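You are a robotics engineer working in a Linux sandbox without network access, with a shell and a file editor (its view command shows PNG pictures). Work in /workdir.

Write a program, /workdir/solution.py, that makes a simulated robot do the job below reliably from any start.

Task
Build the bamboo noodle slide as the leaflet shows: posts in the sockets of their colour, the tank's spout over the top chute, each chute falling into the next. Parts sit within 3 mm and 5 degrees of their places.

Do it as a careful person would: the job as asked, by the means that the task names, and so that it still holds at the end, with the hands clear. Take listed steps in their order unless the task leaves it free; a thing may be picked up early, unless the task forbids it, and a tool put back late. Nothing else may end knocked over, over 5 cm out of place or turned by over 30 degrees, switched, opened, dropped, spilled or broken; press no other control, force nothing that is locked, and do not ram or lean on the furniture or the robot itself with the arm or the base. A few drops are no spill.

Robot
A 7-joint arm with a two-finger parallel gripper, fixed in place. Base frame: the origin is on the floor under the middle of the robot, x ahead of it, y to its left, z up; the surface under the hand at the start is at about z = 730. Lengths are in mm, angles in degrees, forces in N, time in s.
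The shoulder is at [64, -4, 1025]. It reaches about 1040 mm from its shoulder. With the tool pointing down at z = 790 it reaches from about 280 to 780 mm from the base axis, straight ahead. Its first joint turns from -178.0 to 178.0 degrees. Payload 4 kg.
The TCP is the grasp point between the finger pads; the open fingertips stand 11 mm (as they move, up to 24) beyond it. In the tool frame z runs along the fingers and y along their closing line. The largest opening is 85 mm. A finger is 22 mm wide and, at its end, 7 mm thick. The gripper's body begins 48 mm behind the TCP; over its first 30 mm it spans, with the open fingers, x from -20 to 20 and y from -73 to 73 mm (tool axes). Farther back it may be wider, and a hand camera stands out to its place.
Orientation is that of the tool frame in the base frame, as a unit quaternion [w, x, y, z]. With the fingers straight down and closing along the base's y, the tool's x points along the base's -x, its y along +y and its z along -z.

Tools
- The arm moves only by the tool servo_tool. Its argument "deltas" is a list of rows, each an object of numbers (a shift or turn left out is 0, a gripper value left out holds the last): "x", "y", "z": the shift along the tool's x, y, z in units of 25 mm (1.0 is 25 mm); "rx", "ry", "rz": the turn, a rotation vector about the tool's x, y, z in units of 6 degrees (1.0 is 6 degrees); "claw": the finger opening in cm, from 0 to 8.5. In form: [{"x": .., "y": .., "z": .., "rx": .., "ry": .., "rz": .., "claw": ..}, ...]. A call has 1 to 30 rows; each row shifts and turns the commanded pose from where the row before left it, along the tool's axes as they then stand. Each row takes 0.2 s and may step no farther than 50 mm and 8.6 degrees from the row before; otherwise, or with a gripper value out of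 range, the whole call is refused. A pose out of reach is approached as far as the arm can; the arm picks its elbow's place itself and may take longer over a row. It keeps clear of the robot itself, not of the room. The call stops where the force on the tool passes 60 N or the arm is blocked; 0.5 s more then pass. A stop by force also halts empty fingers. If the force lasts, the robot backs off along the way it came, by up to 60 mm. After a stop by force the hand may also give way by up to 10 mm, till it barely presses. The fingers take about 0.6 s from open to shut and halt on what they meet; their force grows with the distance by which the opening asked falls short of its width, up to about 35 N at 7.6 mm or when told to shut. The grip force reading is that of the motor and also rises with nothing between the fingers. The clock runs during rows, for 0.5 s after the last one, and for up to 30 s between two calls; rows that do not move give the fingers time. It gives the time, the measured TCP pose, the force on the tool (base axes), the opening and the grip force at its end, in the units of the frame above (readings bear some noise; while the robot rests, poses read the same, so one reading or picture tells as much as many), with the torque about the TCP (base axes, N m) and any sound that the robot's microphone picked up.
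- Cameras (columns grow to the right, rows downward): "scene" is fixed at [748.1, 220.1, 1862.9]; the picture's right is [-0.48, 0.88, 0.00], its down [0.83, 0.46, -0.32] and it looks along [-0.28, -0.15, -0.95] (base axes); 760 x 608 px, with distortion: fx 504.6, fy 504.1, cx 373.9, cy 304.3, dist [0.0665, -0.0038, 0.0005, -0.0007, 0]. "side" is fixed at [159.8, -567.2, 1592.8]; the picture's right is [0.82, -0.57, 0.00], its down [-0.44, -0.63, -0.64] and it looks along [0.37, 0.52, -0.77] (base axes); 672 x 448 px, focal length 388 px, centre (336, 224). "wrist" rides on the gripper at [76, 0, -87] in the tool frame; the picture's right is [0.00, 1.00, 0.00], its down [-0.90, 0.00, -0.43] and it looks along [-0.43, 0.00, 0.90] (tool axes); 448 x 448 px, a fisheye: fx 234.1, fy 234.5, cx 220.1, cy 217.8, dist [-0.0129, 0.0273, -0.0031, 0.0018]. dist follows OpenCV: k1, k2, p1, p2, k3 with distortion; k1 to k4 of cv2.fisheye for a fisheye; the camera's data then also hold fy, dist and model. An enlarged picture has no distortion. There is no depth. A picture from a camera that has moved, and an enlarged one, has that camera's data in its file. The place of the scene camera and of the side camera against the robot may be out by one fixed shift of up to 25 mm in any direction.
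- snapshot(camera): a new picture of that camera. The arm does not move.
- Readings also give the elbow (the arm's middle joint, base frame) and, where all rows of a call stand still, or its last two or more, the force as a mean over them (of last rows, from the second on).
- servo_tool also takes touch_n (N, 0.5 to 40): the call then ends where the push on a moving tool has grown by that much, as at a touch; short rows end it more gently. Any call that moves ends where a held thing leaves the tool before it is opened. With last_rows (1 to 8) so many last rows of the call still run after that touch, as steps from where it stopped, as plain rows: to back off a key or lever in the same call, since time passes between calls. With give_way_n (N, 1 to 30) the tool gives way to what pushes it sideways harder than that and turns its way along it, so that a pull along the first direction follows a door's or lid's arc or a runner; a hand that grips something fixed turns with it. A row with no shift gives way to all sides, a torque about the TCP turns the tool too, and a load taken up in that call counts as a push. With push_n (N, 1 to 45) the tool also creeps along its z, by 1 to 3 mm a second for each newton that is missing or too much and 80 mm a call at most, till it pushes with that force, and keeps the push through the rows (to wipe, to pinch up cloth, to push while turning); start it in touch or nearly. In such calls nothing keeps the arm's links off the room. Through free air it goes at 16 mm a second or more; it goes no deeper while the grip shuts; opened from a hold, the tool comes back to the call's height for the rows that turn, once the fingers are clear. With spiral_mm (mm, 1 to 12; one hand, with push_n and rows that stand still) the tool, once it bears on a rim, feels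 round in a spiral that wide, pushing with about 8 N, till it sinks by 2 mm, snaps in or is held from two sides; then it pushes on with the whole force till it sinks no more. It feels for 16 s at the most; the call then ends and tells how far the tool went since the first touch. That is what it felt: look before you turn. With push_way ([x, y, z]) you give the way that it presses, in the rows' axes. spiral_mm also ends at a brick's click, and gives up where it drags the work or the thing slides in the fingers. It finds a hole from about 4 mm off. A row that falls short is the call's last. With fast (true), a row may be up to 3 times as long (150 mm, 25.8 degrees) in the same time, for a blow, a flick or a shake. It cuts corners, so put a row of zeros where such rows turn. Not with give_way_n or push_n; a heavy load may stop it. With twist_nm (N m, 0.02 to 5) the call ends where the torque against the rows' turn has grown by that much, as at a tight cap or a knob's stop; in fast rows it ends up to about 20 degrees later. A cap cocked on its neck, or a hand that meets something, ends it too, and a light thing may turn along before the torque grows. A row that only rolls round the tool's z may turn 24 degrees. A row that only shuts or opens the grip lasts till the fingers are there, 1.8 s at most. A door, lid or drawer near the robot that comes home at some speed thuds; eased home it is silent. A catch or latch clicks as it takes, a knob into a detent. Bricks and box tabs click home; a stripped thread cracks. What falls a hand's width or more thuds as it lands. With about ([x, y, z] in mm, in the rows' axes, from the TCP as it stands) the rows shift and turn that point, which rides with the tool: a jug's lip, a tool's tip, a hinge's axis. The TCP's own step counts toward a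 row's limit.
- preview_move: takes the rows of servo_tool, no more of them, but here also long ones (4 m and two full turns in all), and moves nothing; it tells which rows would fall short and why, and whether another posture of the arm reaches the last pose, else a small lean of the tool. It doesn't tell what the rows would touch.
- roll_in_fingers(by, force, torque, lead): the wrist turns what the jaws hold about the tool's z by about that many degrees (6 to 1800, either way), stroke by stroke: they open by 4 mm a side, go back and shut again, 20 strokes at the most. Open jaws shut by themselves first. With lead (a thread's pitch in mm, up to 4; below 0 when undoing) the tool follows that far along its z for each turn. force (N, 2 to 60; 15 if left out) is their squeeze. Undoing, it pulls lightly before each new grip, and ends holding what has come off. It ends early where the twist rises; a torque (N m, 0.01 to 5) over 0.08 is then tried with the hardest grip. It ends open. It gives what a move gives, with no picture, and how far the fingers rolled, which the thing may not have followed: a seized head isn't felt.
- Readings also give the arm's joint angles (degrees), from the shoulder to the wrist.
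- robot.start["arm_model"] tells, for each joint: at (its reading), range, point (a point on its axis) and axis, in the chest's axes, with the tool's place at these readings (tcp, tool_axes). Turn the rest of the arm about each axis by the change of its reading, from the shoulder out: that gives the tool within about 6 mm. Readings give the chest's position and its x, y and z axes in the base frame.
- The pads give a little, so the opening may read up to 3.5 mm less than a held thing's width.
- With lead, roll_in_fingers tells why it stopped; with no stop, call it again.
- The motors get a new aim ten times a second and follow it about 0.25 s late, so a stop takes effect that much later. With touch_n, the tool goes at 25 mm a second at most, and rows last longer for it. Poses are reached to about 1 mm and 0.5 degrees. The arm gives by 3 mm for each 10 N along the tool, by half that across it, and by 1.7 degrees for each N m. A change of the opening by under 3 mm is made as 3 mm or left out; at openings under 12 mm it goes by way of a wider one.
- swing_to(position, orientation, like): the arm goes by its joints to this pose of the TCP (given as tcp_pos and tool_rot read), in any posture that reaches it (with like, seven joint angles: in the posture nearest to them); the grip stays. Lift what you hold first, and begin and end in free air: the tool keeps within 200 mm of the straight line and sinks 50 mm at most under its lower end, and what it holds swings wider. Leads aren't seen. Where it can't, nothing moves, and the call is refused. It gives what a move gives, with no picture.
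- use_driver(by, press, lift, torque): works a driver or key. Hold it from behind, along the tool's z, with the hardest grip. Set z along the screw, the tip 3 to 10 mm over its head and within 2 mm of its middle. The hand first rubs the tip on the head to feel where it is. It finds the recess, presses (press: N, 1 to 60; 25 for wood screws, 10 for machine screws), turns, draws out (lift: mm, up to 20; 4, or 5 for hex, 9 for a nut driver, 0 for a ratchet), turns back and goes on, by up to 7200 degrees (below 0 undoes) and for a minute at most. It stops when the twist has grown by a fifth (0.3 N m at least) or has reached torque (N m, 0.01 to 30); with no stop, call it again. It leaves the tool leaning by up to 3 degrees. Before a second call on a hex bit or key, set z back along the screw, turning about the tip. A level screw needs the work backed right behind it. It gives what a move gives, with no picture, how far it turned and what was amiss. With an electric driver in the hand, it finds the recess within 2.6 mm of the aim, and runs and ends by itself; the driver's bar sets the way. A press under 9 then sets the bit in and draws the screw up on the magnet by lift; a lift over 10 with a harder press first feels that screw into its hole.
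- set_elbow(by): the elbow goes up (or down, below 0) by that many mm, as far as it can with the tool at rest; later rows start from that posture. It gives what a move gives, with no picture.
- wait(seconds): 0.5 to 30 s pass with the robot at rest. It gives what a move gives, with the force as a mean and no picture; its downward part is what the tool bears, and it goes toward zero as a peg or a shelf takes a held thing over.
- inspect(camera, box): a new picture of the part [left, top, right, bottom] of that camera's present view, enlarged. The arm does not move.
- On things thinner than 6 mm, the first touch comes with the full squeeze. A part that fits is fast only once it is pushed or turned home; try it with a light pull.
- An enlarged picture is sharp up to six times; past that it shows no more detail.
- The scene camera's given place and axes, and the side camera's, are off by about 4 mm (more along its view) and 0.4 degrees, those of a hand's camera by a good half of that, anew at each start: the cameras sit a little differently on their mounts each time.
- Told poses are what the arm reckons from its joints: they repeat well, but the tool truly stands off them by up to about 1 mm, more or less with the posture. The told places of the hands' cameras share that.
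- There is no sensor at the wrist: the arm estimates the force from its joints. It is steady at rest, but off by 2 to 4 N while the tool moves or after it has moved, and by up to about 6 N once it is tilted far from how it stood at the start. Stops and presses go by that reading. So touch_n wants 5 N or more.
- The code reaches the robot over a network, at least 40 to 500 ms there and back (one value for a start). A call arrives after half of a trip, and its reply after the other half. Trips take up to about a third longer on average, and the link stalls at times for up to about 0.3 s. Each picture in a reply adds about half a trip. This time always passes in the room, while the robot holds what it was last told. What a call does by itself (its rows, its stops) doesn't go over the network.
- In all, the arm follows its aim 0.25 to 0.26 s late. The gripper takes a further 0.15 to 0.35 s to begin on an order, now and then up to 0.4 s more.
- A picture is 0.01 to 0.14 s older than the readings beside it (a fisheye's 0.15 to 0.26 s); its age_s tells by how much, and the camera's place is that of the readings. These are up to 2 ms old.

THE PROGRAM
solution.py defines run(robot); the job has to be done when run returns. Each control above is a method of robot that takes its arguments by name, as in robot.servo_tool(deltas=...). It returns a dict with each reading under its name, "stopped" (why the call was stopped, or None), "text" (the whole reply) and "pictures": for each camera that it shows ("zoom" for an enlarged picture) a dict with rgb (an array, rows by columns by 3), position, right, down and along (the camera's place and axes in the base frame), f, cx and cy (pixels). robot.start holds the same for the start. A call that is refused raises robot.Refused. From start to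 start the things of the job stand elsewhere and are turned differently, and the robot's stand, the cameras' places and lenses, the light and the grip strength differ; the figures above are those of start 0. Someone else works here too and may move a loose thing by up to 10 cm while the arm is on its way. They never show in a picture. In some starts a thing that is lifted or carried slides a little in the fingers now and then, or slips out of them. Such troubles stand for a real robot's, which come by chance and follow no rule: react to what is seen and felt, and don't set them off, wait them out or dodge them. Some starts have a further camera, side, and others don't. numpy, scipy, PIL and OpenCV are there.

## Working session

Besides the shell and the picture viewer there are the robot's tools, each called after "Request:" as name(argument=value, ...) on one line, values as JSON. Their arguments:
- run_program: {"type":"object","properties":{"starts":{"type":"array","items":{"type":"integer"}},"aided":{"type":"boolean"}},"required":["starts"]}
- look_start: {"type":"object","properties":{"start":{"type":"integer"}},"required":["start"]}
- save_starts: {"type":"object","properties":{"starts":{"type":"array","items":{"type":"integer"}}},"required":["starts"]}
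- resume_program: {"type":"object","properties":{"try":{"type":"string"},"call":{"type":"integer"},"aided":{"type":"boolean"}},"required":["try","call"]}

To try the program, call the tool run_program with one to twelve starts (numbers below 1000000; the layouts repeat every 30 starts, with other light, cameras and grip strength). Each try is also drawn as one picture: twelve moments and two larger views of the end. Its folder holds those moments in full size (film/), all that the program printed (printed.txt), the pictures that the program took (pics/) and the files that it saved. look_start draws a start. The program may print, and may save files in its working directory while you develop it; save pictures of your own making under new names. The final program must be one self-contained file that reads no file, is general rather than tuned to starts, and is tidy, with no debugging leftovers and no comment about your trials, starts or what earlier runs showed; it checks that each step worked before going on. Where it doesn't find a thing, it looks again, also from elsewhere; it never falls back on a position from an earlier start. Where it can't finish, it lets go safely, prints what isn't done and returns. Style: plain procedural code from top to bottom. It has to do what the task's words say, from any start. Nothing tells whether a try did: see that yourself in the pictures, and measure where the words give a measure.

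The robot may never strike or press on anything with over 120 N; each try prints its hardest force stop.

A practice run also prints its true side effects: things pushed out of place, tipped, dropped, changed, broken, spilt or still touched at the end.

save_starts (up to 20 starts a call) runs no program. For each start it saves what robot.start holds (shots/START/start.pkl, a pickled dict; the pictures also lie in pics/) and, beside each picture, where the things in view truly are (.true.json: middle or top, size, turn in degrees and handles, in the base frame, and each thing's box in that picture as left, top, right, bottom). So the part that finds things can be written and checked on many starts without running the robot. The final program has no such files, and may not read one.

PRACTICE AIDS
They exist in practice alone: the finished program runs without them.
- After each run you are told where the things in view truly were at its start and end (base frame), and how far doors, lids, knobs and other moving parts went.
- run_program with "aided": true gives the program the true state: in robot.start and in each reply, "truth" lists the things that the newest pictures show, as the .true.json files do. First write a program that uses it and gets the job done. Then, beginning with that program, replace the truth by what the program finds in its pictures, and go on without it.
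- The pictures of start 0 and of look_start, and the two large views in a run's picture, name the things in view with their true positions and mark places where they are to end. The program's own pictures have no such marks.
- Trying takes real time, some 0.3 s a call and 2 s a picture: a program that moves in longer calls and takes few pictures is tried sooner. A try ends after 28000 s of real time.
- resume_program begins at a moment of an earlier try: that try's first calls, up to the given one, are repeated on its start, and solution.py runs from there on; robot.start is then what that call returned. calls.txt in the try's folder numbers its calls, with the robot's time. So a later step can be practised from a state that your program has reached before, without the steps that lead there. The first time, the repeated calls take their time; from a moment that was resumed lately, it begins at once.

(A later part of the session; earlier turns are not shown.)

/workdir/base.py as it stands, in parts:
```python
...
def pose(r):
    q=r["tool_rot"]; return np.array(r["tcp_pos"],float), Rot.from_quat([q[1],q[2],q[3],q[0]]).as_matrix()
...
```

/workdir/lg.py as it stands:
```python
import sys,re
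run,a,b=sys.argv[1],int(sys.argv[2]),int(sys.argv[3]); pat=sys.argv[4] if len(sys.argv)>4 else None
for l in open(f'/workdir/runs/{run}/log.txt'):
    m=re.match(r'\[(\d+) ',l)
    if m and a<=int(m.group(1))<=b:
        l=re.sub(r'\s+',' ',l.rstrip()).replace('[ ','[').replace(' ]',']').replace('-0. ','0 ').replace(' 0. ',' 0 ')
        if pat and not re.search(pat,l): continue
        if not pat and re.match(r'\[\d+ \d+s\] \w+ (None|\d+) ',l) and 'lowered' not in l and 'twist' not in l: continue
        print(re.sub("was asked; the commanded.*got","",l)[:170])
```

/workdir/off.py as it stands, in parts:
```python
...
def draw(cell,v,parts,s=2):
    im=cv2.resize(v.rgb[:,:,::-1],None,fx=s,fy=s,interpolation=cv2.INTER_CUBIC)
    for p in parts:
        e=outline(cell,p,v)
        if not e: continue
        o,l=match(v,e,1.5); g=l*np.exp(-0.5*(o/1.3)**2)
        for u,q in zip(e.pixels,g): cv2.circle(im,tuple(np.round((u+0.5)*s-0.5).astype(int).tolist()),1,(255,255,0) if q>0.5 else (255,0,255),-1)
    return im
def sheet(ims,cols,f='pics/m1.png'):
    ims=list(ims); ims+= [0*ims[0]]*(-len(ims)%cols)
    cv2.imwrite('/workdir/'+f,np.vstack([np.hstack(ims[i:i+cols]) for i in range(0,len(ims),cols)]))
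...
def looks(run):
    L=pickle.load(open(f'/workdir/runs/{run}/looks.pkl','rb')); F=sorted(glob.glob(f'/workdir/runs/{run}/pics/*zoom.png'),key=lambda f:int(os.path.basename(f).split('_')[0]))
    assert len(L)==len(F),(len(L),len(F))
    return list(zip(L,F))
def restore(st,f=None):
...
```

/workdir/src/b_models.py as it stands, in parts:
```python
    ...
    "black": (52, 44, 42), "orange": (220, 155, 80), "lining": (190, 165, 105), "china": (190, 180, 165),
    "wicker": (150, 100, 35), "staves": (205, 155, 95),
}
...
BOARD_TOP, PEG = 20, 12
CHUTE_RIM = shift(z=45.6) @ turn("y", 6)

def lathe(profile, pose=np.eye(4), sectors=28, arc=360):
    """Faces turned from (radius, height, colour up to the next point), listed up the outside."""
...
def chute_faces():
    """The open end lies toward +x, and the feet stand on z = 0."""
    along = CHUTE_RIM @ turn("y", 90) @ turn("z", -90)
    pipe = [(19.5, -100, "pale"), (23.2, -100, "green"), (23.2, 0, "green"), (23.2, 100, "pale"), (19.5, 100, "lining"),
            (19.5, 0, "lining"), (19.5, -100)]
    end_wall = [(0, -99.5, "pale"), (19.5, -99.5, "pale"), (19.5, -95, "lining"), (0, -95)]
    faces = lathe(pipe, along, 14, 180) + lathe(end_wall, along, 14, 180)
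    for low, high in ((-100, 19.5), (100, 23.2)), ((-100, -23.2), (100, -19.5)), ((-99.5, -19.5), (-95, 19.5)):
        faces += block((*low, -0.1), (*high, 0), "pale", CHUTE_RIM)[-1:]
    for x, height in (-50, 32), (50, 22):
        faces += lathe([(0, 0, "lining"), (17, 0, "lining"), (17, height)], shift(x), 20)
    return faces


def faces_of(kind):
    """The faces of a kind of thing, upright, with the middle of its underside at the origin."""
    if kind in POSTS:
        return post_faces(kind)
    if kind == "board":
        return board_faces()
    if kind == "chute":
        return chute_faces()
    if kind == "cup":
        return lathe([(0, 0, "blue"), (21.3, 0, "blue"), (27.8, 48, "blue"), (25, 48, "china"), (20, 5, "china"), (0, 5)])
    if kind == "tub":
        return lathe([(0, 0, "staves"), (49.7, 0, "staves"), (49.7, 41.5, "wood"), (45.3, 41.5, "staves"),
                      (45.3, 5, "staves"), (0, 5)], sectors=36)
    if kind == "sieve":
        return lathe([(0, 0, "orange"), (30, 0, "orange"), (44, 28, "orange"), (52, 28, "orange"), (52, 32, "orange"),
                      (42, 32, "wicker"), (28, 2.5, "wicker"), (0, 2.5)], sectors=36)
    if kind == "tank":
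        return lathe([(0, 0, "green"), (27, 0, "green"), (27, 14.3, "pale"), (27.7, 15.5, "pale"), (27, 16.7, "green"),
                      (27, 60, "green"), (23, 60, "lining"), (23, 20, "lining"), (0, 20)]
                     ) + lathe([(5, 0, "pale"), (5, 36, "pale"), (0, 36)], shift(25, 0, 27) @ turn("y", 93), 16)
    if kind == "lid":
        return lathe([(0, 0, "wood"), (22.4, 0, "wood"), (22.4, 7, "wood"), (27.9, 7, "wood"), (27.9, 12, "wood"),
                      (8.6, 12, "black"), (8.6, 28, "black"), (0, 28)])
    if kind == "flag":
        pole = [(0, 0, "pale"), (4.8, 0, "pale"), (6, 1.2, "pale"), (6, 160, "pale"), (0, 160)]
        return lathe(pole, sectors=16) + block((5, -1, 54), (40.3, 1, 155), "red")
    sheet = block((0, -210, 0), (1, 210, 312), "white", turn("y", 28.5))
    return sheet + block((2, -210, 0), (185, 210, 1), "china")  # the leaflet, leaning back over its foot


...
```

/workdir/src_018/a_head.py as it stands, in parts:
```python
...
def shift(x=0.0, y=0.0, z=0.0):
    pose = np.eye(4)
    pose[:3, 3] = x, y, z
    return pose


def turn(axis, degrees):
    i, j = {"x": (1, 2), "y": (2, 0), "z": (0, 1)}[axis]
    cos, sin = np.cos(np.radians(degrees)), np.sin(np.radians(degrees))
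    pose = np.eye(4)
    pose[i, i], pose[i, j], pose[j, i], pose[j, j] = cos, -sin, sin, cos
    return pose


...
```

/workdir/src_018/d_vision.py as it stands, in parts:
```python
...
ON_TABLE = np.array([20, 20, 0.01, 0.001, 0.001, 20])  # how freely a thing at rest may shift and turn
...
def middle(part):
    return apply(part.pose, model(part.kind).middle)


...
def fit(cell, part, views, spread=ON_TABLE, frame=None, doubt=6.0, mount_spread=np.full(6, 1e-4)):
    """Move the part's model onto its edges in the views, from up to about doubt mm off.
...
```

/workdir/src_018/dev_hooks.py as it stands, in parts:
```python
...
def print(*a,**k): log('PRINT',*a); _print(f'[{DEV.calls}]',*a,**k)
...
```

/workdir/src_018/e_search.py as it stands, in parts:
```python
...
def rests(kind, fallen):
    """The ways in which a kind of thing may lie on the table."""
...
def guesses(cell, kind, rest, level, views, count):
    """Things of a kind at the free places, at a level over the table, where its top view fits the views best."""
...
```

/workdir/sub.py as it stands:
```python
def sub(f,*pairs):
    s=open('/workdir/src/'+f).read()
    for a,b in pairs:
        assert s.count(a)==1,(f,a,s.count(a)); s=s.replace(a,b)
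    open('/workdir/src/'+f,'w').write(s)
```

```bash
cd /workdir; ls runs/018_start0 | grep -v state_; python lg.py 018_start0 0 933 "fit board|STEP|lowered" | cut -c1-140 | head -120
```

```text
calls.txt
film
film.png
log.txt
looks.pkl
pics
printed.txt
solution.py
trace.txt
[52 94s] fit board 0.75 n9043 d [3.65 2.85 0 0 0 -0.03] at [432.08 53.42 730.]
[52 94s] fit board 0.75 n9044 d [0.01 -0.01 0 0 0 -0.22] at [432.09 53.41 730.]
[52 94s] ==== STEP 0 cup real 163
[73 157s] fit board 0.78 n1721 d [0.36 -0.86 0 0 0 -0.04] at [432.45 52.55 730.]
[78 166s] fit board 0.54 n269 d [-0.1 0.7 0.17 0 0 0.07] at [431.99 54.11 730.17]
[83 174s] lowered 0.3 off [0.16 -0.01 -0.3 0.27 0.07 0.13] force [1. 0.1 8.3] j3 -0.5
[87 179s] ==== STEP 1 cup real 238
[110 212s] fit board 0.76 n1520 d [0.93 -0.79 0 0 0 0.01] at [433.02 52.62 730.]
[115 220s] fit board 0.52 n196 d [0.29 0.66 -0.15 0 0 -0.03] at [432.38 54.06 729.85]
[120 228s] lowered -0.48 off [0.73 -0.11 0.49 0.05 0.02 0.18] force [0.8 0.3 9.2] j3 -0.8
[124 233s] ==== STEP 2 tub real 298
[129 241s] fit board 0.68 n1463 d [0.53 -2.09 0 0 0 0.] at [432.62 51.32 730.]
[145 261s] fit board 0.72 n1125 d [0.38 -1.56 0 0 0 0.02] at [432.47 51.84 730.]
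[150 265s] fit board 0.57 n382 d [-0.64 0.18 0.12 0.01 0 -0.09] at [431.45 53.59 730.12]
[155 274s] lowered -1.48 off [-0.08 -0.43 1.48 -0.19 0.06 0.2] force [-1.6 1. 5.] j3 -7.3
[159 278s] ==== STEP 3 sieve real 342
[165 286s] fit board 0.63 n1054 d [1.37 -1.8 0 0 0 -0.02] at [433.46 51.61 730.]
[181 305s] fit board 0.69 n1090 d [0.46 -1.25 0 0 0 0.02] at [432.55 52.16 730.]
[186 310s] fit board 0.52 n218 d [0.18 0.05 -0.11 0 0 0.07] at [432.27 53.46 729.9]
[191 320s] lowered 1.02 off [0.38 -0.93 -1.05 -0.02 0.04 -0.49] force [0. -1. 9.3] j3 -1.6
[195 324s] ==== STEP 4 red real 387
[200 332s] fit board 0.73 n1010 d [-0.51 -1.37 0 0 0 -0.06] at [431.58 52.04 730.]
[217 356s] fit board 0.63 n830 d [0.48 -2.01 0 0 0 -0.09] at [432.57 51.4 730.]
[222 365s] fit board 0.55 n125 d [0.31 -0.35 0.02 0 0 0.15] at [432.4 53.06 730.03]
[227 374s] lowered -0.7 off [-0.77 0.03 0.7 0.16 -0.23 -0.32] force [-1.4 3.4 6.7] j3 -0.6
[231 379s] ==== STEP 5 red real 448
[274 438s] fit board 0.59 n4876 d [0.24 1.15 0 0 0 0.4] at [432.33 54.55 730.]
[274 438s] ==== STEP 5 red real 495
[296 490s] fit board 0.58 n140 d [-4.69 -4.74 0 0 0 -1.2] at [427.64 49.81 730.]
[301 499s] fit board 0.52 n154 d [-2.58 -2.94 -0.25 0 0 -0.11] at [429.76 51.62 729.76]
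[307 516s] lowered 9.64 off [-12.89 -0.65 -1.22 1.23 -2.04 -0.22] force [1.2 0.3 0.9] j3 -0.9
[318 540s] fit board 0.42 n136 d [2.15 -2.9 0 0. 0 -0.29] at [434.49 51.65 730.]
[326 552s] lowered -0.36 off [0.01 -0.02 0.41 0.02 0.43 0.1] force [2. 1. 4.9] j3 12.2
[360 595s] fit board 0.59 n4913 d [-0.04 0.01 0 0 0 -0.01] at [432.29 54.56 730.]
[360 595s] ==== STEP 5 red real 650
[364 611s] fit board 0.45 n183 d [1.85 -2.67 0 0 0. 0.67] at [434.14 51.9 730.]
[380 640s] fit board 0.60 n127 d [-5.22 -5.3 0 0 0 -1.29] at [427.07 49.26 730.]
[385 648s] fit board 0.48 n152 d [-2.37 -2.98 -0.32 0 0 -0.03] at [429.93 51.58 729.68]
[391 663s] lowered -2.21 off [0.13 -2.1 2.91 -0.33 -3.6 -0.55] force [1.9 0 0.5] j3 0.0
[427 707s] fit board 0.58 n4840 d [0.03 0.09 0 0 0 0.01] at [432.33 54.65 730.]
[427 707s] ==== STEP 5 red real 748
[427 707s] ==== STEP 6 chute real 748
[449 748s] fit board 0.73 n957 d [0.99 -2.41 0 0 0 -0.3] at [433.32 52.24 730.]
[454 752s] fit board 0.67 n1104 d [-0.24 -1.43 0.63 0.02 -0.03 -0.4] at [432.1 53.23 730.63]
[459 762s] lowered -1.06 off [-0.48 0.19 1.01 0.17 -0.04 -0.06] force [-0.5 0.2 9.] j3 4.5
[463 767s] ==== STEP 7 yellow real 793
[468 777s] fit board 0.67 n930 d [-1.96 -0.99 0 0 0 -0.43] at [430.37 53.66 730.]
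[485 808s] fit board 0.65 n1263 d [0.59 -2.84 0 0 0 -0.36] at [432.92 51.81 730.]
[490 812s] fit board 0.59 n202 d [0.44 -1.33 0.34 -0.01 0 -0.29] at [432.76 53.32 730.34]
[496 840s] lowered -1.46 off [-3.54 -2. 1.45 -0.66 1.15 -0.4] force [5.9 -4.8 6.1] j3 1.0
[500 844s] ==== STEP 8 yellow real 873
[523 883s] fit board 0.61 n901 d [0.69 -3.64 0 0 0 -0.38] at [433.01 51.01 730.]
[528 888s] fit board 0.62 n298 d [0.22 -1.87 0.13 -0.01 0 -0.15] at [432.55 52.78 730.13]
[533 897s] lowered -1.59 off [-0.19 -0.44 1.66 -0.02 -0.16 0.03] force [-1.3 2.9 7.6] j3 -0.2
[537 901s] ==== STEP 9 chute real 922
[543 914s] fit board 0.60 n197 d [-1.25 2. 0 0. 0 -0.58] at [431.08 56.65 730.]
[560 939s] fit board 0.64 n603 d [0.41 -2.74 0 0 0 -0.34] at [432.74 51.92 730.]
[565 943s] fit board 0.63 n844 d [0.59 -2.18 -0.38 -0.01 0 -0.36] at [432.92 52.47 729.63]
[570 953s] lowered -0.21 off [-0.52 -0.21 0.27 -0.14 0 0.16] force [0.9 0.7 7.2] j3 -0.4
[574 958s] ==== STEP 10 white real 970
[596 984s] fit board 0.67 n1065 d [-0.99 -1.66 0 0. 0 -0.51] at [431.34 53. 730.]
[601 997s] fit board 0.59 n546 d [-0.65 -0.78 0.57 0 0 -0.3] at [431.67 53.87 730.57]
[606 1006s] lowered -1.42 off [-0.08 -0.43 1.42 -0.04 -0.16 0.07] force [1.8 -0.9 4.9] j3 0.5
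[610 1011s] ==== STEP 11 blue real 1024
[615 1016s] fit board 0.69 n935 d [-1.78 -1.83 0 0 0 -0.4] at [430.54 52.82 730.]
[631 1046s] fit board 0.68 n1082 d [0.86 -1.78 0 0. 0 -0.55] at [433.18 52.87 730.]
[636 1059s] fit board 0.52 n492 d [-0.23 -0.69 0.12 0 -0.01 -0.32] at [432.1 53.96 730.13]
[641 1069s] lowered -0.36 off [0.47 -0.2 0.36 0.19 0.14 -0.08] force [-1.4 0.5 6.4] j3 -0.9
[645 1074s] ==== STEP 12 blue real 1101
[667 1110s] fit board 0.56 n614 d [2.54 -1.83 0 0 0 -0.57] at [434.87 52.82 730.]
[672 1114s] fit board 0.53 n400 d [0.76 -0.69 -0.08 0.01 -0.01 -0.21] at [433.09 53.96 729.92]
[677 1123s] lowered -0.85 off [0.27 0.19 0.81 0.26 -0.27 -0.2] force [-0.1 0.6 3.1] j3 0.2
[681 1127s] ==== STEP 13 chute real 1151
[704 1161s] fit board 0.37 n207 d [-0.06 -0.57 0 0 0 -0.12] at [432.26 54.08 730.]
[709 1166s] fit board 0.50 n475 d [1.12 0.34 -0.11 0 0 -0.19] at [433.45 54.99 729.89]
[714 1176s] lowered -0.56 off [-0.55 -0.94 0.53 -0.06 0.21 -0.04] force [0.5 0.5 6.2] j3 4.1
[718 1180s] ==== STEP 14 tank real 1193
[741 1229s] fit board 0.61 n655 d [-1.19 -1.2 0 0 0 -0.61] at [431.13 53.45 730.]
[746 1238s] fit board 0.65 n432 d [-0.51 -1.24 0.11 0 0 -0.45] at [431.82 53.41 730.11]
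[751 1248s] lowered -1.8 off [0.15 -0.18 1.8 0.06 -0.07 -0.18] force [1.9 0.2 2.5] j3 0.5
[755 1252s] ==== STEP 15 lid real 1279
[778 1281s] fit board 0.72 n465 d [0.59 -1.36 0 0. 0 -0.52] at [432.92 53.29 730.]
[782 1284s] fit board 0.63 n308 d [-0.04 -0.9 0.1 0 0 -0.47] at [432.28 53.75 730.1]
[787 1293s] lowered -0.32 off [0.12 -0.08 0.32 0.07 0.06 0.3] force [1.4 0.2 4.5] j3 -1.9
[791 1297s] ==== STEP 16 flag real 1315
[796 1308s] fit board 0.46 n21 d [5.81 -0.39 0 0 0. -1.78] at [438.13 54.27 730.]
[813 1335s] fit board 0.47 n483 d [2.07 3.54 0 0 0 -0.47] at [434.4 58.19 730.]
[818 1340s] fit board 0.52 n288 d [-2.2 2.77 -0.53 0 -0.01 -0.33] at [430.13 57.42 729.47]
[823 1350s] lowered -0.24 off [0.13 -0.52 0.22 0.15 -0.48 -0.21] force [-2.7 -0.6 5.5] j3 -31.4
[827 1354s] ==== STEP 16 flag real 1362
[832 1362s] fit board 0.67 n818 d [-0.15 -1.49 0 0 0 -0.54] at [432.18 53.17 730.]
[849 1387s] fit board 0.64 n899 d [-0.34 -1.02 0 0 0 -0.43] at [431.98 53.63 730.]
[933 1490s] fit board 0.53 n3097 d [-0.29 0.05 0 0 0 0.15] at [432.04 54.7 730.]
```

```bash
cd /workdir; python lg.py 018_start0 463 500 | cut -c1-150; grep -h SPIRAL runs/018_start*/log.txt | wc -l; for s in 0 3 8 9 10 11 12 13; do grep -E "STEP|SPIRAL|lowered" runs/018_start$s/log.txt | grep -B1 -A1 SPIRAL | sed 's/  */ /g' | cut -c1-130 | grep -v "SPIRAL\|^--"; done
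```

```text
[463 767s] fits chute 0.85 n254 d [0.06 -0.24 -0.02 0.19 -0.13 -0.21] at [349.37 4.7 794.48]
[463 767s] misfit 0.27 [0.25 -0.07 -1.08 -0.28 -0.23 -0.13]
[463 767s] ==== STEP 7 yellow real 793
[463 767s] planned in 0.2
[463 767s] take yellow [462.38 343.89 730.] cost 0.4 tilt 0 joints [41. 44. 87. 0 49. -0.] goal [502.37 -73.19 750.] w 30
[468 777s] fit board 0.67 n930 d [-1.96 -0.99 0 0 0 -0.43] at [430.37 53.66 730.]
[468 777s] fit yellow 0.58 n176 d [-0.06 -0.82 0 0 0 0.] at [462.32 343.06 730.]
[468 777s] fit white 0.70 n215 d [1.15 0.04 0 0 0 -0.] at [375.21 422.07 730.]
[468 777s] fit blue 0.67 n179 d [0.89 0.02 0 0 0 0.] at [390.72 323.63 730.]
[471 781s] fit yellow 0.75 n163 d [-0.05 -0.17 0 0 0 -0.] at [462.33 343.72 730.]
[475 787s] gripped 30.0 off [-0.38 0.09 0.1 0 0. 0.14] j3 0.2
[478 790s] fits yellow 0.65 n151 d [-0.28 0.6 -7.9 -0.31 0.36 -4.1] at [462.17 344.16 757.2]
[478 790s] slip 7.9 0.65 [-7.8 -0.63 0.79 -3.96 -0.47] 29.5
[483 801s] fits yellow 0.43 n153 d [-0.62 0.06 -0.05 -0.12 -0.05 -0.08] at [443.79 -121.72 962.15]
[483 801s] slip 0.7 0.43 [-7.85 0.03 0.13 -4.04 -0.39] 29.5
[485 808s] fit board 0.65 n1263 d [0.59 -2.84 0 0 0 -0.36] at [432.92 51.81 730.]
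[485 808s] fit lid 0.83 n132 d [-1.93 -0.69 0 0 0 -0.] at [340.97 -296.21 730.]
[485 808s] fit flag 0.86 n91 d [-0.76 -3.08 0 0. 0 -0.43] at [666.34 -245.96 736.6]
[488 811s] fits yellow 0.54 n154 d [0.07 0.01 -0.07 -0.05 -0.08 -0.12] at [445.35 -121.77 802.09]
[488 811s] slip 0.1 0.54 [-7.92 -0.04 0.15 -4.16 -0.31] 29.5
[490 812s] fit board 0.59 n202 d [0.44 -1.33 0.34 -0.01 0 -0.29] at [432.76 53.32 730.34]
[494 820s] stop servo_tool stopped in row 11: the force on the tool changed [0.5, 1.5, 0.0] [502.0, -74.3, 855.8]
[495 839s] SPIRAL clock: 838.6 | tcp_pos: [499.1, -72.1, 839.8] [5.8, -4.9, 5.9] [499.1, -72.1, 839.8]
[496 840s] lowered -1.46 off [-3.54 -2. 1.45 -0.66 1.15 -0.4] force [5.9 -4.8 6.1] j3 1.0
[500 844s] fits yellow 0.47 n146 d [1.65 -1.4 0.01 0.83 1.2 -0.01] at [501.26 -74.18 748.91]
[500 844s] misfit 0.5 [1.07 -0.39 -1.44 0.14 -0.19 0.39]
[500 844s] ==== STEP 8 yellow real 873
[500 844s] planned in 0.2
[500 844s] take yellow [559.74 532.43 730.] cost 1.9 tilt 12 joints [51. 68. 34. 11. 73. 115.] goal [402.45 -69.27 750.] w 30
5
[274 438s] ==== STEP 5 red real 495
[307 516s] lowered 9.64 off [-12.89 -0.65 -1.22 1.23 -2.04 -0.22] force [1.2 0.3 0.9] j3 -0.9
[360 595s] ==== STEP 5 red real 650
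[391 663s] lowered -2.21 off [ 0.13 -2.1 2.91 -0.33 -3.6 -0.55] force [1.9 0. 0.5] j3 0.0
[463 767s] ==== STEP 7 yellow real 793
[496 840s] lowered -1.46 off [-3.54 -2. 1.45 -0.66 1.15 -0.4 ] force [ 5.9 -4.8 6.1] j3 1.0
[195 359s] ==== STEP 4 red real 413
[228 440s] lowered -3.17 off [ 1.07 -0.45 3.31 0.86 -5.74 0.81] force [-1.1 1.3 -0.1] j3 -0.9
[193 392s] ==== STEP 4 red real 437
[225 459s] lowered -1.55 off [-0.99 0.34 1.54 -0.04 -0.12 0.14] force [ 1. -0.8 3.4] j3 0.4
```

```bash
cd /workdir; for d in runs/01[2-8]_start*; do [ -f $d/log.txt ] || continue; grep -h "slipped out\|slid in" $d/log.txt | while read l; do c=$(echo $l | sed 's/\[\([0-9]*\) .*/\1/'); echo "$d $l"; if [ -f $d/trace.txt ] && echo $l | grep -q slipped; then awk -v c=$c '$1>c-5 && $1<=c' $d/trace.txt | cut -c1-90; fi; done; done
```

```text
runs/016_start3 [202 454s] PRINT E the sieve has slipped out
198 wait [502.2, -117.0, 813.7] [0.7, -0.7, 1.2] 25.5 0.1 [-15.0, 36.7, 0.0, 102.7, -0.1, 
199 servo_tool [501.3, -116.7, 783.5] [-0.2, -2.0, 0.8] 25.5 0.0 [-14.8, 40.3, 0.2, 103.3,
200 servo_tool [501.4, -116.7, 783.6] [-0.2, -2.0, 0.8] 9.2 21.9 [-14.8, 40.3, 0.2, 103.3,
201 servo_tool [501.8, -116.6, 818.9] [0.3, -1.8, -1.3] 9.2 21.7 [-14.8, 36.4, 0.2, 101.9,
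202 wait [501.8, -116.7, 818.6] [0.3, -1.9, -1.1] 0.0 15.7 [-14.8, 36.5, 0.2, 101.9, 0.0, 
runs/017_start0 [646 1217s] PRINT Looking again, since the chute has slipped out.
642 servo_tool [528.7, 51.1, 991.6] [0.4, 0.0, -2.4] 43.5 33.3 [6.3, 12.3, 0.9, 107.0, -1.
643 servo_tool [528.1, 50.8, 974.6] [1.3, 0.3, -0.3] 43.5 33.1 [6.1, 13.5, 0.9, 109.0, -2.
644 wait [528.3, 50.8, 975.1] [1.4, 0.3, -0.3] 43.5 33.0 [6.1, 13.5, 0.9, 108.9, -2.0, 37.
645 servo_tool [527.7, 52.3, 941.1] [0.6, 1.6, -1.3] 9.5 7.2 [6.3, 16.5, 0.8, 112.3, -2.4,
646 wait [527.9, 52.2, 940.8] [1.2, 0.2, -0.9] 7.5 34.8 [6.3, 16.5, 0.9, 112.3, -2.4, 31.2
runs/017_start1 [180 322s] PRINT Looking again, since the tub has slid in the fingers.
runs/017_start1 [584 931s] PRINT Looking again, since the blue has slid in the fingers.
runs/017_start1 [669 1072s] PRINT Looking again, since the blue has slipped out.
665 servo_tool [463.2, 691.1, 898.9] [0.2, -1.8, 1.4] 29.3 26.9 [54.3, 66.0, 1.1, 26.6, -1
666 wait [463.3, 691.3, 897.9] [0.7, -1.4, 1.3] 29.3 26.9 [54.2, 66.0, 1.0, 26.7, -16.7, 6
667 inspect None None None None None [98, 101, 342, 345]
668 servo_tool [408.3, 616.0, 1135.4] [-2.0, -2.9, 1.9] 0.0 21.6 [54.4, 47.4, 1.8, 22.3, -
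669 wait [408.4, 616.1, 1135.3] [-1.7, -2.7, 2.2] 0.0 21.8 [54.4, 47.6, 1.7, 21.8, -16.1, 
runs/017_start3 [75 179s] PRINT Looking again, since the cup has slid in the fingers.
runs/017_start3 [373 730s] PRINT Looking again, since the yellow has slid in the fingers.
runs/017_start3 [424 821s] PRINT Looking again, since the yellow has slipped out.
420 servo_tool [563.1, 665.6, 848.1] [-1.0, -2.6, -1.4] 29.7 21.9 [54.1, 70.7, 0.1, 25.4, 
421 wait [563.1, 665.4, 848.0] [-0.9, -2.8, -1.2] 29.7 21.7 [54.1, 70.7, 0.1, 25.4, 3.9, 6
422 inspect None None None None None [160, 218, 278, 336]
423 servo_tool [546.4, 641.6, 960.6] [-0.7, -1.2, -1.0] 0.0 18.1 [54.0, 60.6, -0.3, 27.1, 
424 wait [546.6, 641.9, 960.7] [-0.4, -1.4, 0.0] 0.0 17.7 [54.0, 60.6, -0.3, 27.1, 3.9, 68
runs/017_start7 [684 1185s] PRINT Looking again, since the flag has slid in the fingers.
runs/017_start7 [738 1297s] PRINT Looking again, since the flag has slid in the fingers.
runs/017_start7 [792 1408s] PRINT Looking again, since the flag has slid in the fingers.
runs/017_start7 [846 1521s] PRINT Looking again, since the flag has slid in the fingers.
runs/017_start7 [900 1632s] PRINT Looking again, since the flag has slid in the fingers.
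runs/017_start7 [954 1741s] PRINT Looking again, since the flag has slid in the fingers.
runs/017_start7 [1008 1852s] PRINT Looking again, since the flag has slid in the fingers.
runs/018_start13 [223 422s] PRINT Looking again, since the sieve has slipped out.
219 servo_tool [420.1, -251.5, 816.6] [0.2, -0.6, -1.9] 10.9 28.8 [-33.8, 34.8, 1.6, 106.2
220 wait [420.1, -251.5, 816.6] [0.0, -0.5, -1.9] 10.9 28.8 [-33.8, 34.8, 1.6, 106.2, -0.9
221 inspect None None None None None [50, 142, 245, 337]
222 servo_tool [419.9, -251.7, 934.8] [-0.8, 0.1, -0.6] 0.0 23.8 [-33.4, 23.8, 2.1, 97.9, 
223 wait [420.0, -251.7, 934.8] [-1.3, -0.3, -0.2] 0.0 23.2 [-33.4, 23.9, 2.1, 97.8, -0.6,
runs/018_start13 [670 1192s] PRINT Looking again, since the tank has slipped out.
666 servo_tool [360.7, -329.6, 811.1] [0.1, -0.1, -2.0] 54.0 29.5 [-47.0, 36.1, 1.2, 104.8
667 wait [360.5, -329.3, 810.9] [0.0, 0.0, -2.1] 54.0 28.9 [-47.0, 36.1, 1.2, 104.8, -1.1,
668 inspect None None None None None [112, 127, 331, 345]
669 servo_tool [360.4, -328.6, 1015.4] [0.1, -0.5, -1.8] 0.0 23.9 [-46.5, 20.0, 1.8, 87.7,
670 wait [360.4, -328.7, 1015.4] [0.1, -0.7, -1.6] 0.0 23.3 [-46.5, 20.0, 1.8, 87.6, -0.6,
runs/018_start3 [102 237s] PRINT Looking again, since the cup has slipped out.
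98 wait [453.7, -192.4, 795.4] [0.4, -0.3, -0.1] 67.5 0.0 [-26.3, 37.1, -0.1, 107.1, 0.2, 
99 servo_tool [453.6, -192.6, 766.1] [1.2, -0.8, 0.4] 67.5 0.0 [-25.6, 40.8, 0.4, 107.7, 0
100 servo_tool [453.8, -192.7, 766.6] [1.2, -0.8, 0.1] 54.3 21.9 [-25.6, 40.7, 0.5, 107.7,
101 servo_tool [454.1, -192.2, 801.8] [2.3, -2.1, -0.2] 52.4 2.7 [-25.6, 36.5, 0.5, 106.6,
102 wait [454.2, -192.3, 802.2] [2.2, -0.5, 2.3] 0.0 17.2 [-25.7, 36.4, 0.5, 106.7, 0.1, 3
runs/018_start8 [75 184s] PRINT Looking again, since the cup has slid in the fingers.
```

```bash
cd /workdir; python lg.py 018_start3 95 175 | cut -c1-150 | grep -v "fit [a-z]* 0\.[5-9]"; sed -n 100,106p runs/018_start3/calls.txt | cut -c1-250
```

```text
[100 234s] gripped 54.3 off [0.27 0.33 -0.6 -0.5 -0.09 -0.04] j3 0.5
[102 237s] PRINT Looking again, since the cup has slipped out.
[103 238s] stop servo_tool stopped in row 1: the held thing left the tool; [0.9, -2.6, -0.6] [453.8, -192.9, 805.8]
[104 240s] PRINT Looking again, since the hand met something.
[136 288s] fits cup 0.51 n552 d [-0.76 -0.19 -0.17 -0.07 0.06 -0.] at [492.52 225.86 749.82]
[136 288s] misfit 0.26 [0.21 -0.78 -0.17 -0.06 -0.07 -0.]
[136 288s] search missing []
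[136 288s] search missing []
[136 288s] search missing []
[136 288s] search missing []
[136 288s] search missing []
[136 288s] mount [1.62 0.51 -0.81 -0.22 0.02 -0.03]
[136 288s] ==== STEP 1 cup real 322
[136 288s] planned in 0.1
[136 288s] take cup [442.76 -205.51 730.] cost 0.6 tilt 0 joints [-28. 40. 109. 0 31. -6.] goal [480.26 141.08 750.] w 54
[147 312s] gripped 54.0 off [0.04 -0.63 0.2 0.29 0.15 -0.17] j3 -1.2
[150 315s] fits cup 0.52 n100 d [0.78 0.52 -0.12 -0.1 -0.05 -0.01] at [443.17 -205.05 764.38]
[150 315s] slip 0.9 0.52 [0.08 -0.88 0.29 -0.18 -0.05] 54.0
[154 322s] fits cup 0.42 n99 d [0.62 0.98 0.13 -0.08 0.05 -0.02] at [472.6 67.04 965.91]
[154 322s] slip 1.2 0.42 [0.21 -0.55 1.33 -0.2 -0.14] 54.0
[156 327s] fit tub 0.46 n24 d [-2.07 0.47 0 0 0 -0.] at [362.48 -69.18 730.]
[159 332s] fits cup 0.43 n98 d [-0.24 -0.15 -0.08 -0.14 0.13 -0.02] at [472.66 66.28 790.43]
[159 332s] slip 0.3 0.43 [0.13 0 1.08 -0.21 -0.32] 53.5
[161 337s] fit board 0.47 n161 d [0.37 -0.78 -0.18 0 0 -0.] at [468.65 180.3 729.82]
[166 347s] lowered 0.32 off [0.43 0.88 -0.32 0.1 -0.04 0.03] force [-0.9 -1.6 5.8] j3 -1.2
[170 352s] fits cup 0.55 n126 d [-0.62 0.11 -0.04 -0.32 0.14 0.] at [480.71 139.76 750.09]
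[170 352s] misfit 0.17 [0.2 0.5 0.28 0.11 -0.33 -0.03]
[170 352s] ==== STEP 2 tub real 384
[170 352s] planned in 0.4
[170 352s] take tub [364.55 -69.66 730.] cost 1.6 tilt 0 joints [-11. 34. 123. 0 23. -79.] goal [393.31 260.11 750.] w 5
100 233.7 s servo_tool
101 235.4 s servo_tool
102 236.9 s wait
103 237.9 s servo_tool
104 239.8 s wait
105 242.7 s servo_tool
106 244.6 s servo_tool
```

```bash
cd /workdir; python - <<'E'
from sub import sub
sub('b_models.py',
('''    "wicker": (150, 100, 35), "staves": (205, 155, 95),''','''    "wicker": (150, 100, 35), "staves": (205, 155, 95), "hollow": (110, 95, 60),'''),
('''CHUTE_RIM = shift''','''PEG_HOLE = [(0, PEG, "hollow"), (10.3, PEG, "hollow"), (10.3, 1.5, "hollow")]
CHUTE_RIM = shift'''),
('''lathe([(0, 0, "lining"), (17, 0, "lining"), (17, height)], shift(x), 20)''',
 '''lathe([*PEG_HOLE, (11.8, 0, "lining"), (17, 0, "lining"), (17, height)], shift(x), 20)'''),
('''        return lathe([(0, 0, "green"), (27, 0, "green"), (27, 14.3, "pale"), (27.7, 15.5, "pale"), (27, 16.7, "green"),
                      (27, 60, "green"), (23, 60, "lining"), (23, 20, "lining"), (0, 20)]''',
 '''        return lathe([*PEG_HOLE, (11.8, 0, "green"), (27, 0, "green"), (27, 14.3, "pale"), (27.7, 15.5, "pale"),
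                      (27, 16.7, "green"), (27, 60, "green"), (23, 60, "hollow"), (23, 20, "hollow"), (0, 20)]'''))
E
cat > /tmp/v.py <<'E'
exec(open('/workdir/off.py').read())
L=looks('018_start13')
ims=[]
for st,f in L:
    if st['calls'] in (661,709,716,668):
        cell,v=restore(st,f); p=next(p for p in cell.things if p.kind=='tank'); P=p.pose
        for Q in P, P@shift(z=60)@turn('x',180):
            p.pose=Q
            for d in 8,2: fit(cell,p,[v],ON_TABLE if st['calls']!=668 else np.full(6,3.),doubt=d)
            print(st['calls'],p.pose[2,2].round(),round(p.score,2),p.edges)
            ims.append(cv2.resize(draw(cell,v,[p],2),(450,450),interpolation=cv2.INTER_AREA))
sheet(ims,4)
# survey
sv=[restore(st,f) for st,f in L if 671<st['calls']<705]
print([v.calls for c,v in sv])
cell=sv[-1][0]; views=[v for c,v in sv]
t=time.time()
for rest in rests('tank',True):
    o=guesses(cell,'tank',rest,0,views,3)
    for p in o:
        for k in range(2): fit(cell,p,views,doubt=9)
    b=max(o,key=lambda p:p.score); print(b.pose[2,:3].round(2),round(b.score,2),b.edges,middle(b))
print(time.time()-t)
E
python /tmp/v.py
```

```text
661 1.0 0.62 209
661 -1.0 0.39 234
668 1.0 0.5 186
668 -1.0 0.27 221
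709 1.0 0.37 193
709 -1.0 0.52 218
716 1.0 0.23 182
716 -1.0 0.39 211
[675, 678, 681, 684, 687, 690, 693, 696, 699, 702]
[ 0. -0.  1.] 0.44 426 [ 367.93 -242.55  760.  ]
[-0.34  0.94  0.  ] 0.16 474 [ 365.06 -244.33  751.13]
[0.19 0.98 0.  ] 0.29 478 [ 366.   -245.26  760.18]
[0.67 0.74 0.  ] 0.19 437 [ 360.41 -241.38  768.16]
[ 0.96  0.29 -0.  ] 0.17 458 [ 354.47 -239.28  772.95]
[ 0.97 -0.24 -0.  ] 0.16 463 [ 354.82 -239.35  773.25]
[ 0.71 -0.71  0.  ] 0.15 473 [ 363.95 -239.97  768.68]
[ 0.24 -0.97 -0.  ] 0.24 484 [ 367.06 -242.9   761.05]
[-0.29 -0.96  0.  ] 0.16 441 [ 339.06 -225.98  752.03]
[ 0.  0. -1.] 0.56 449 [ 367.76 -242.22  760.  ]
32.17853927612305
```

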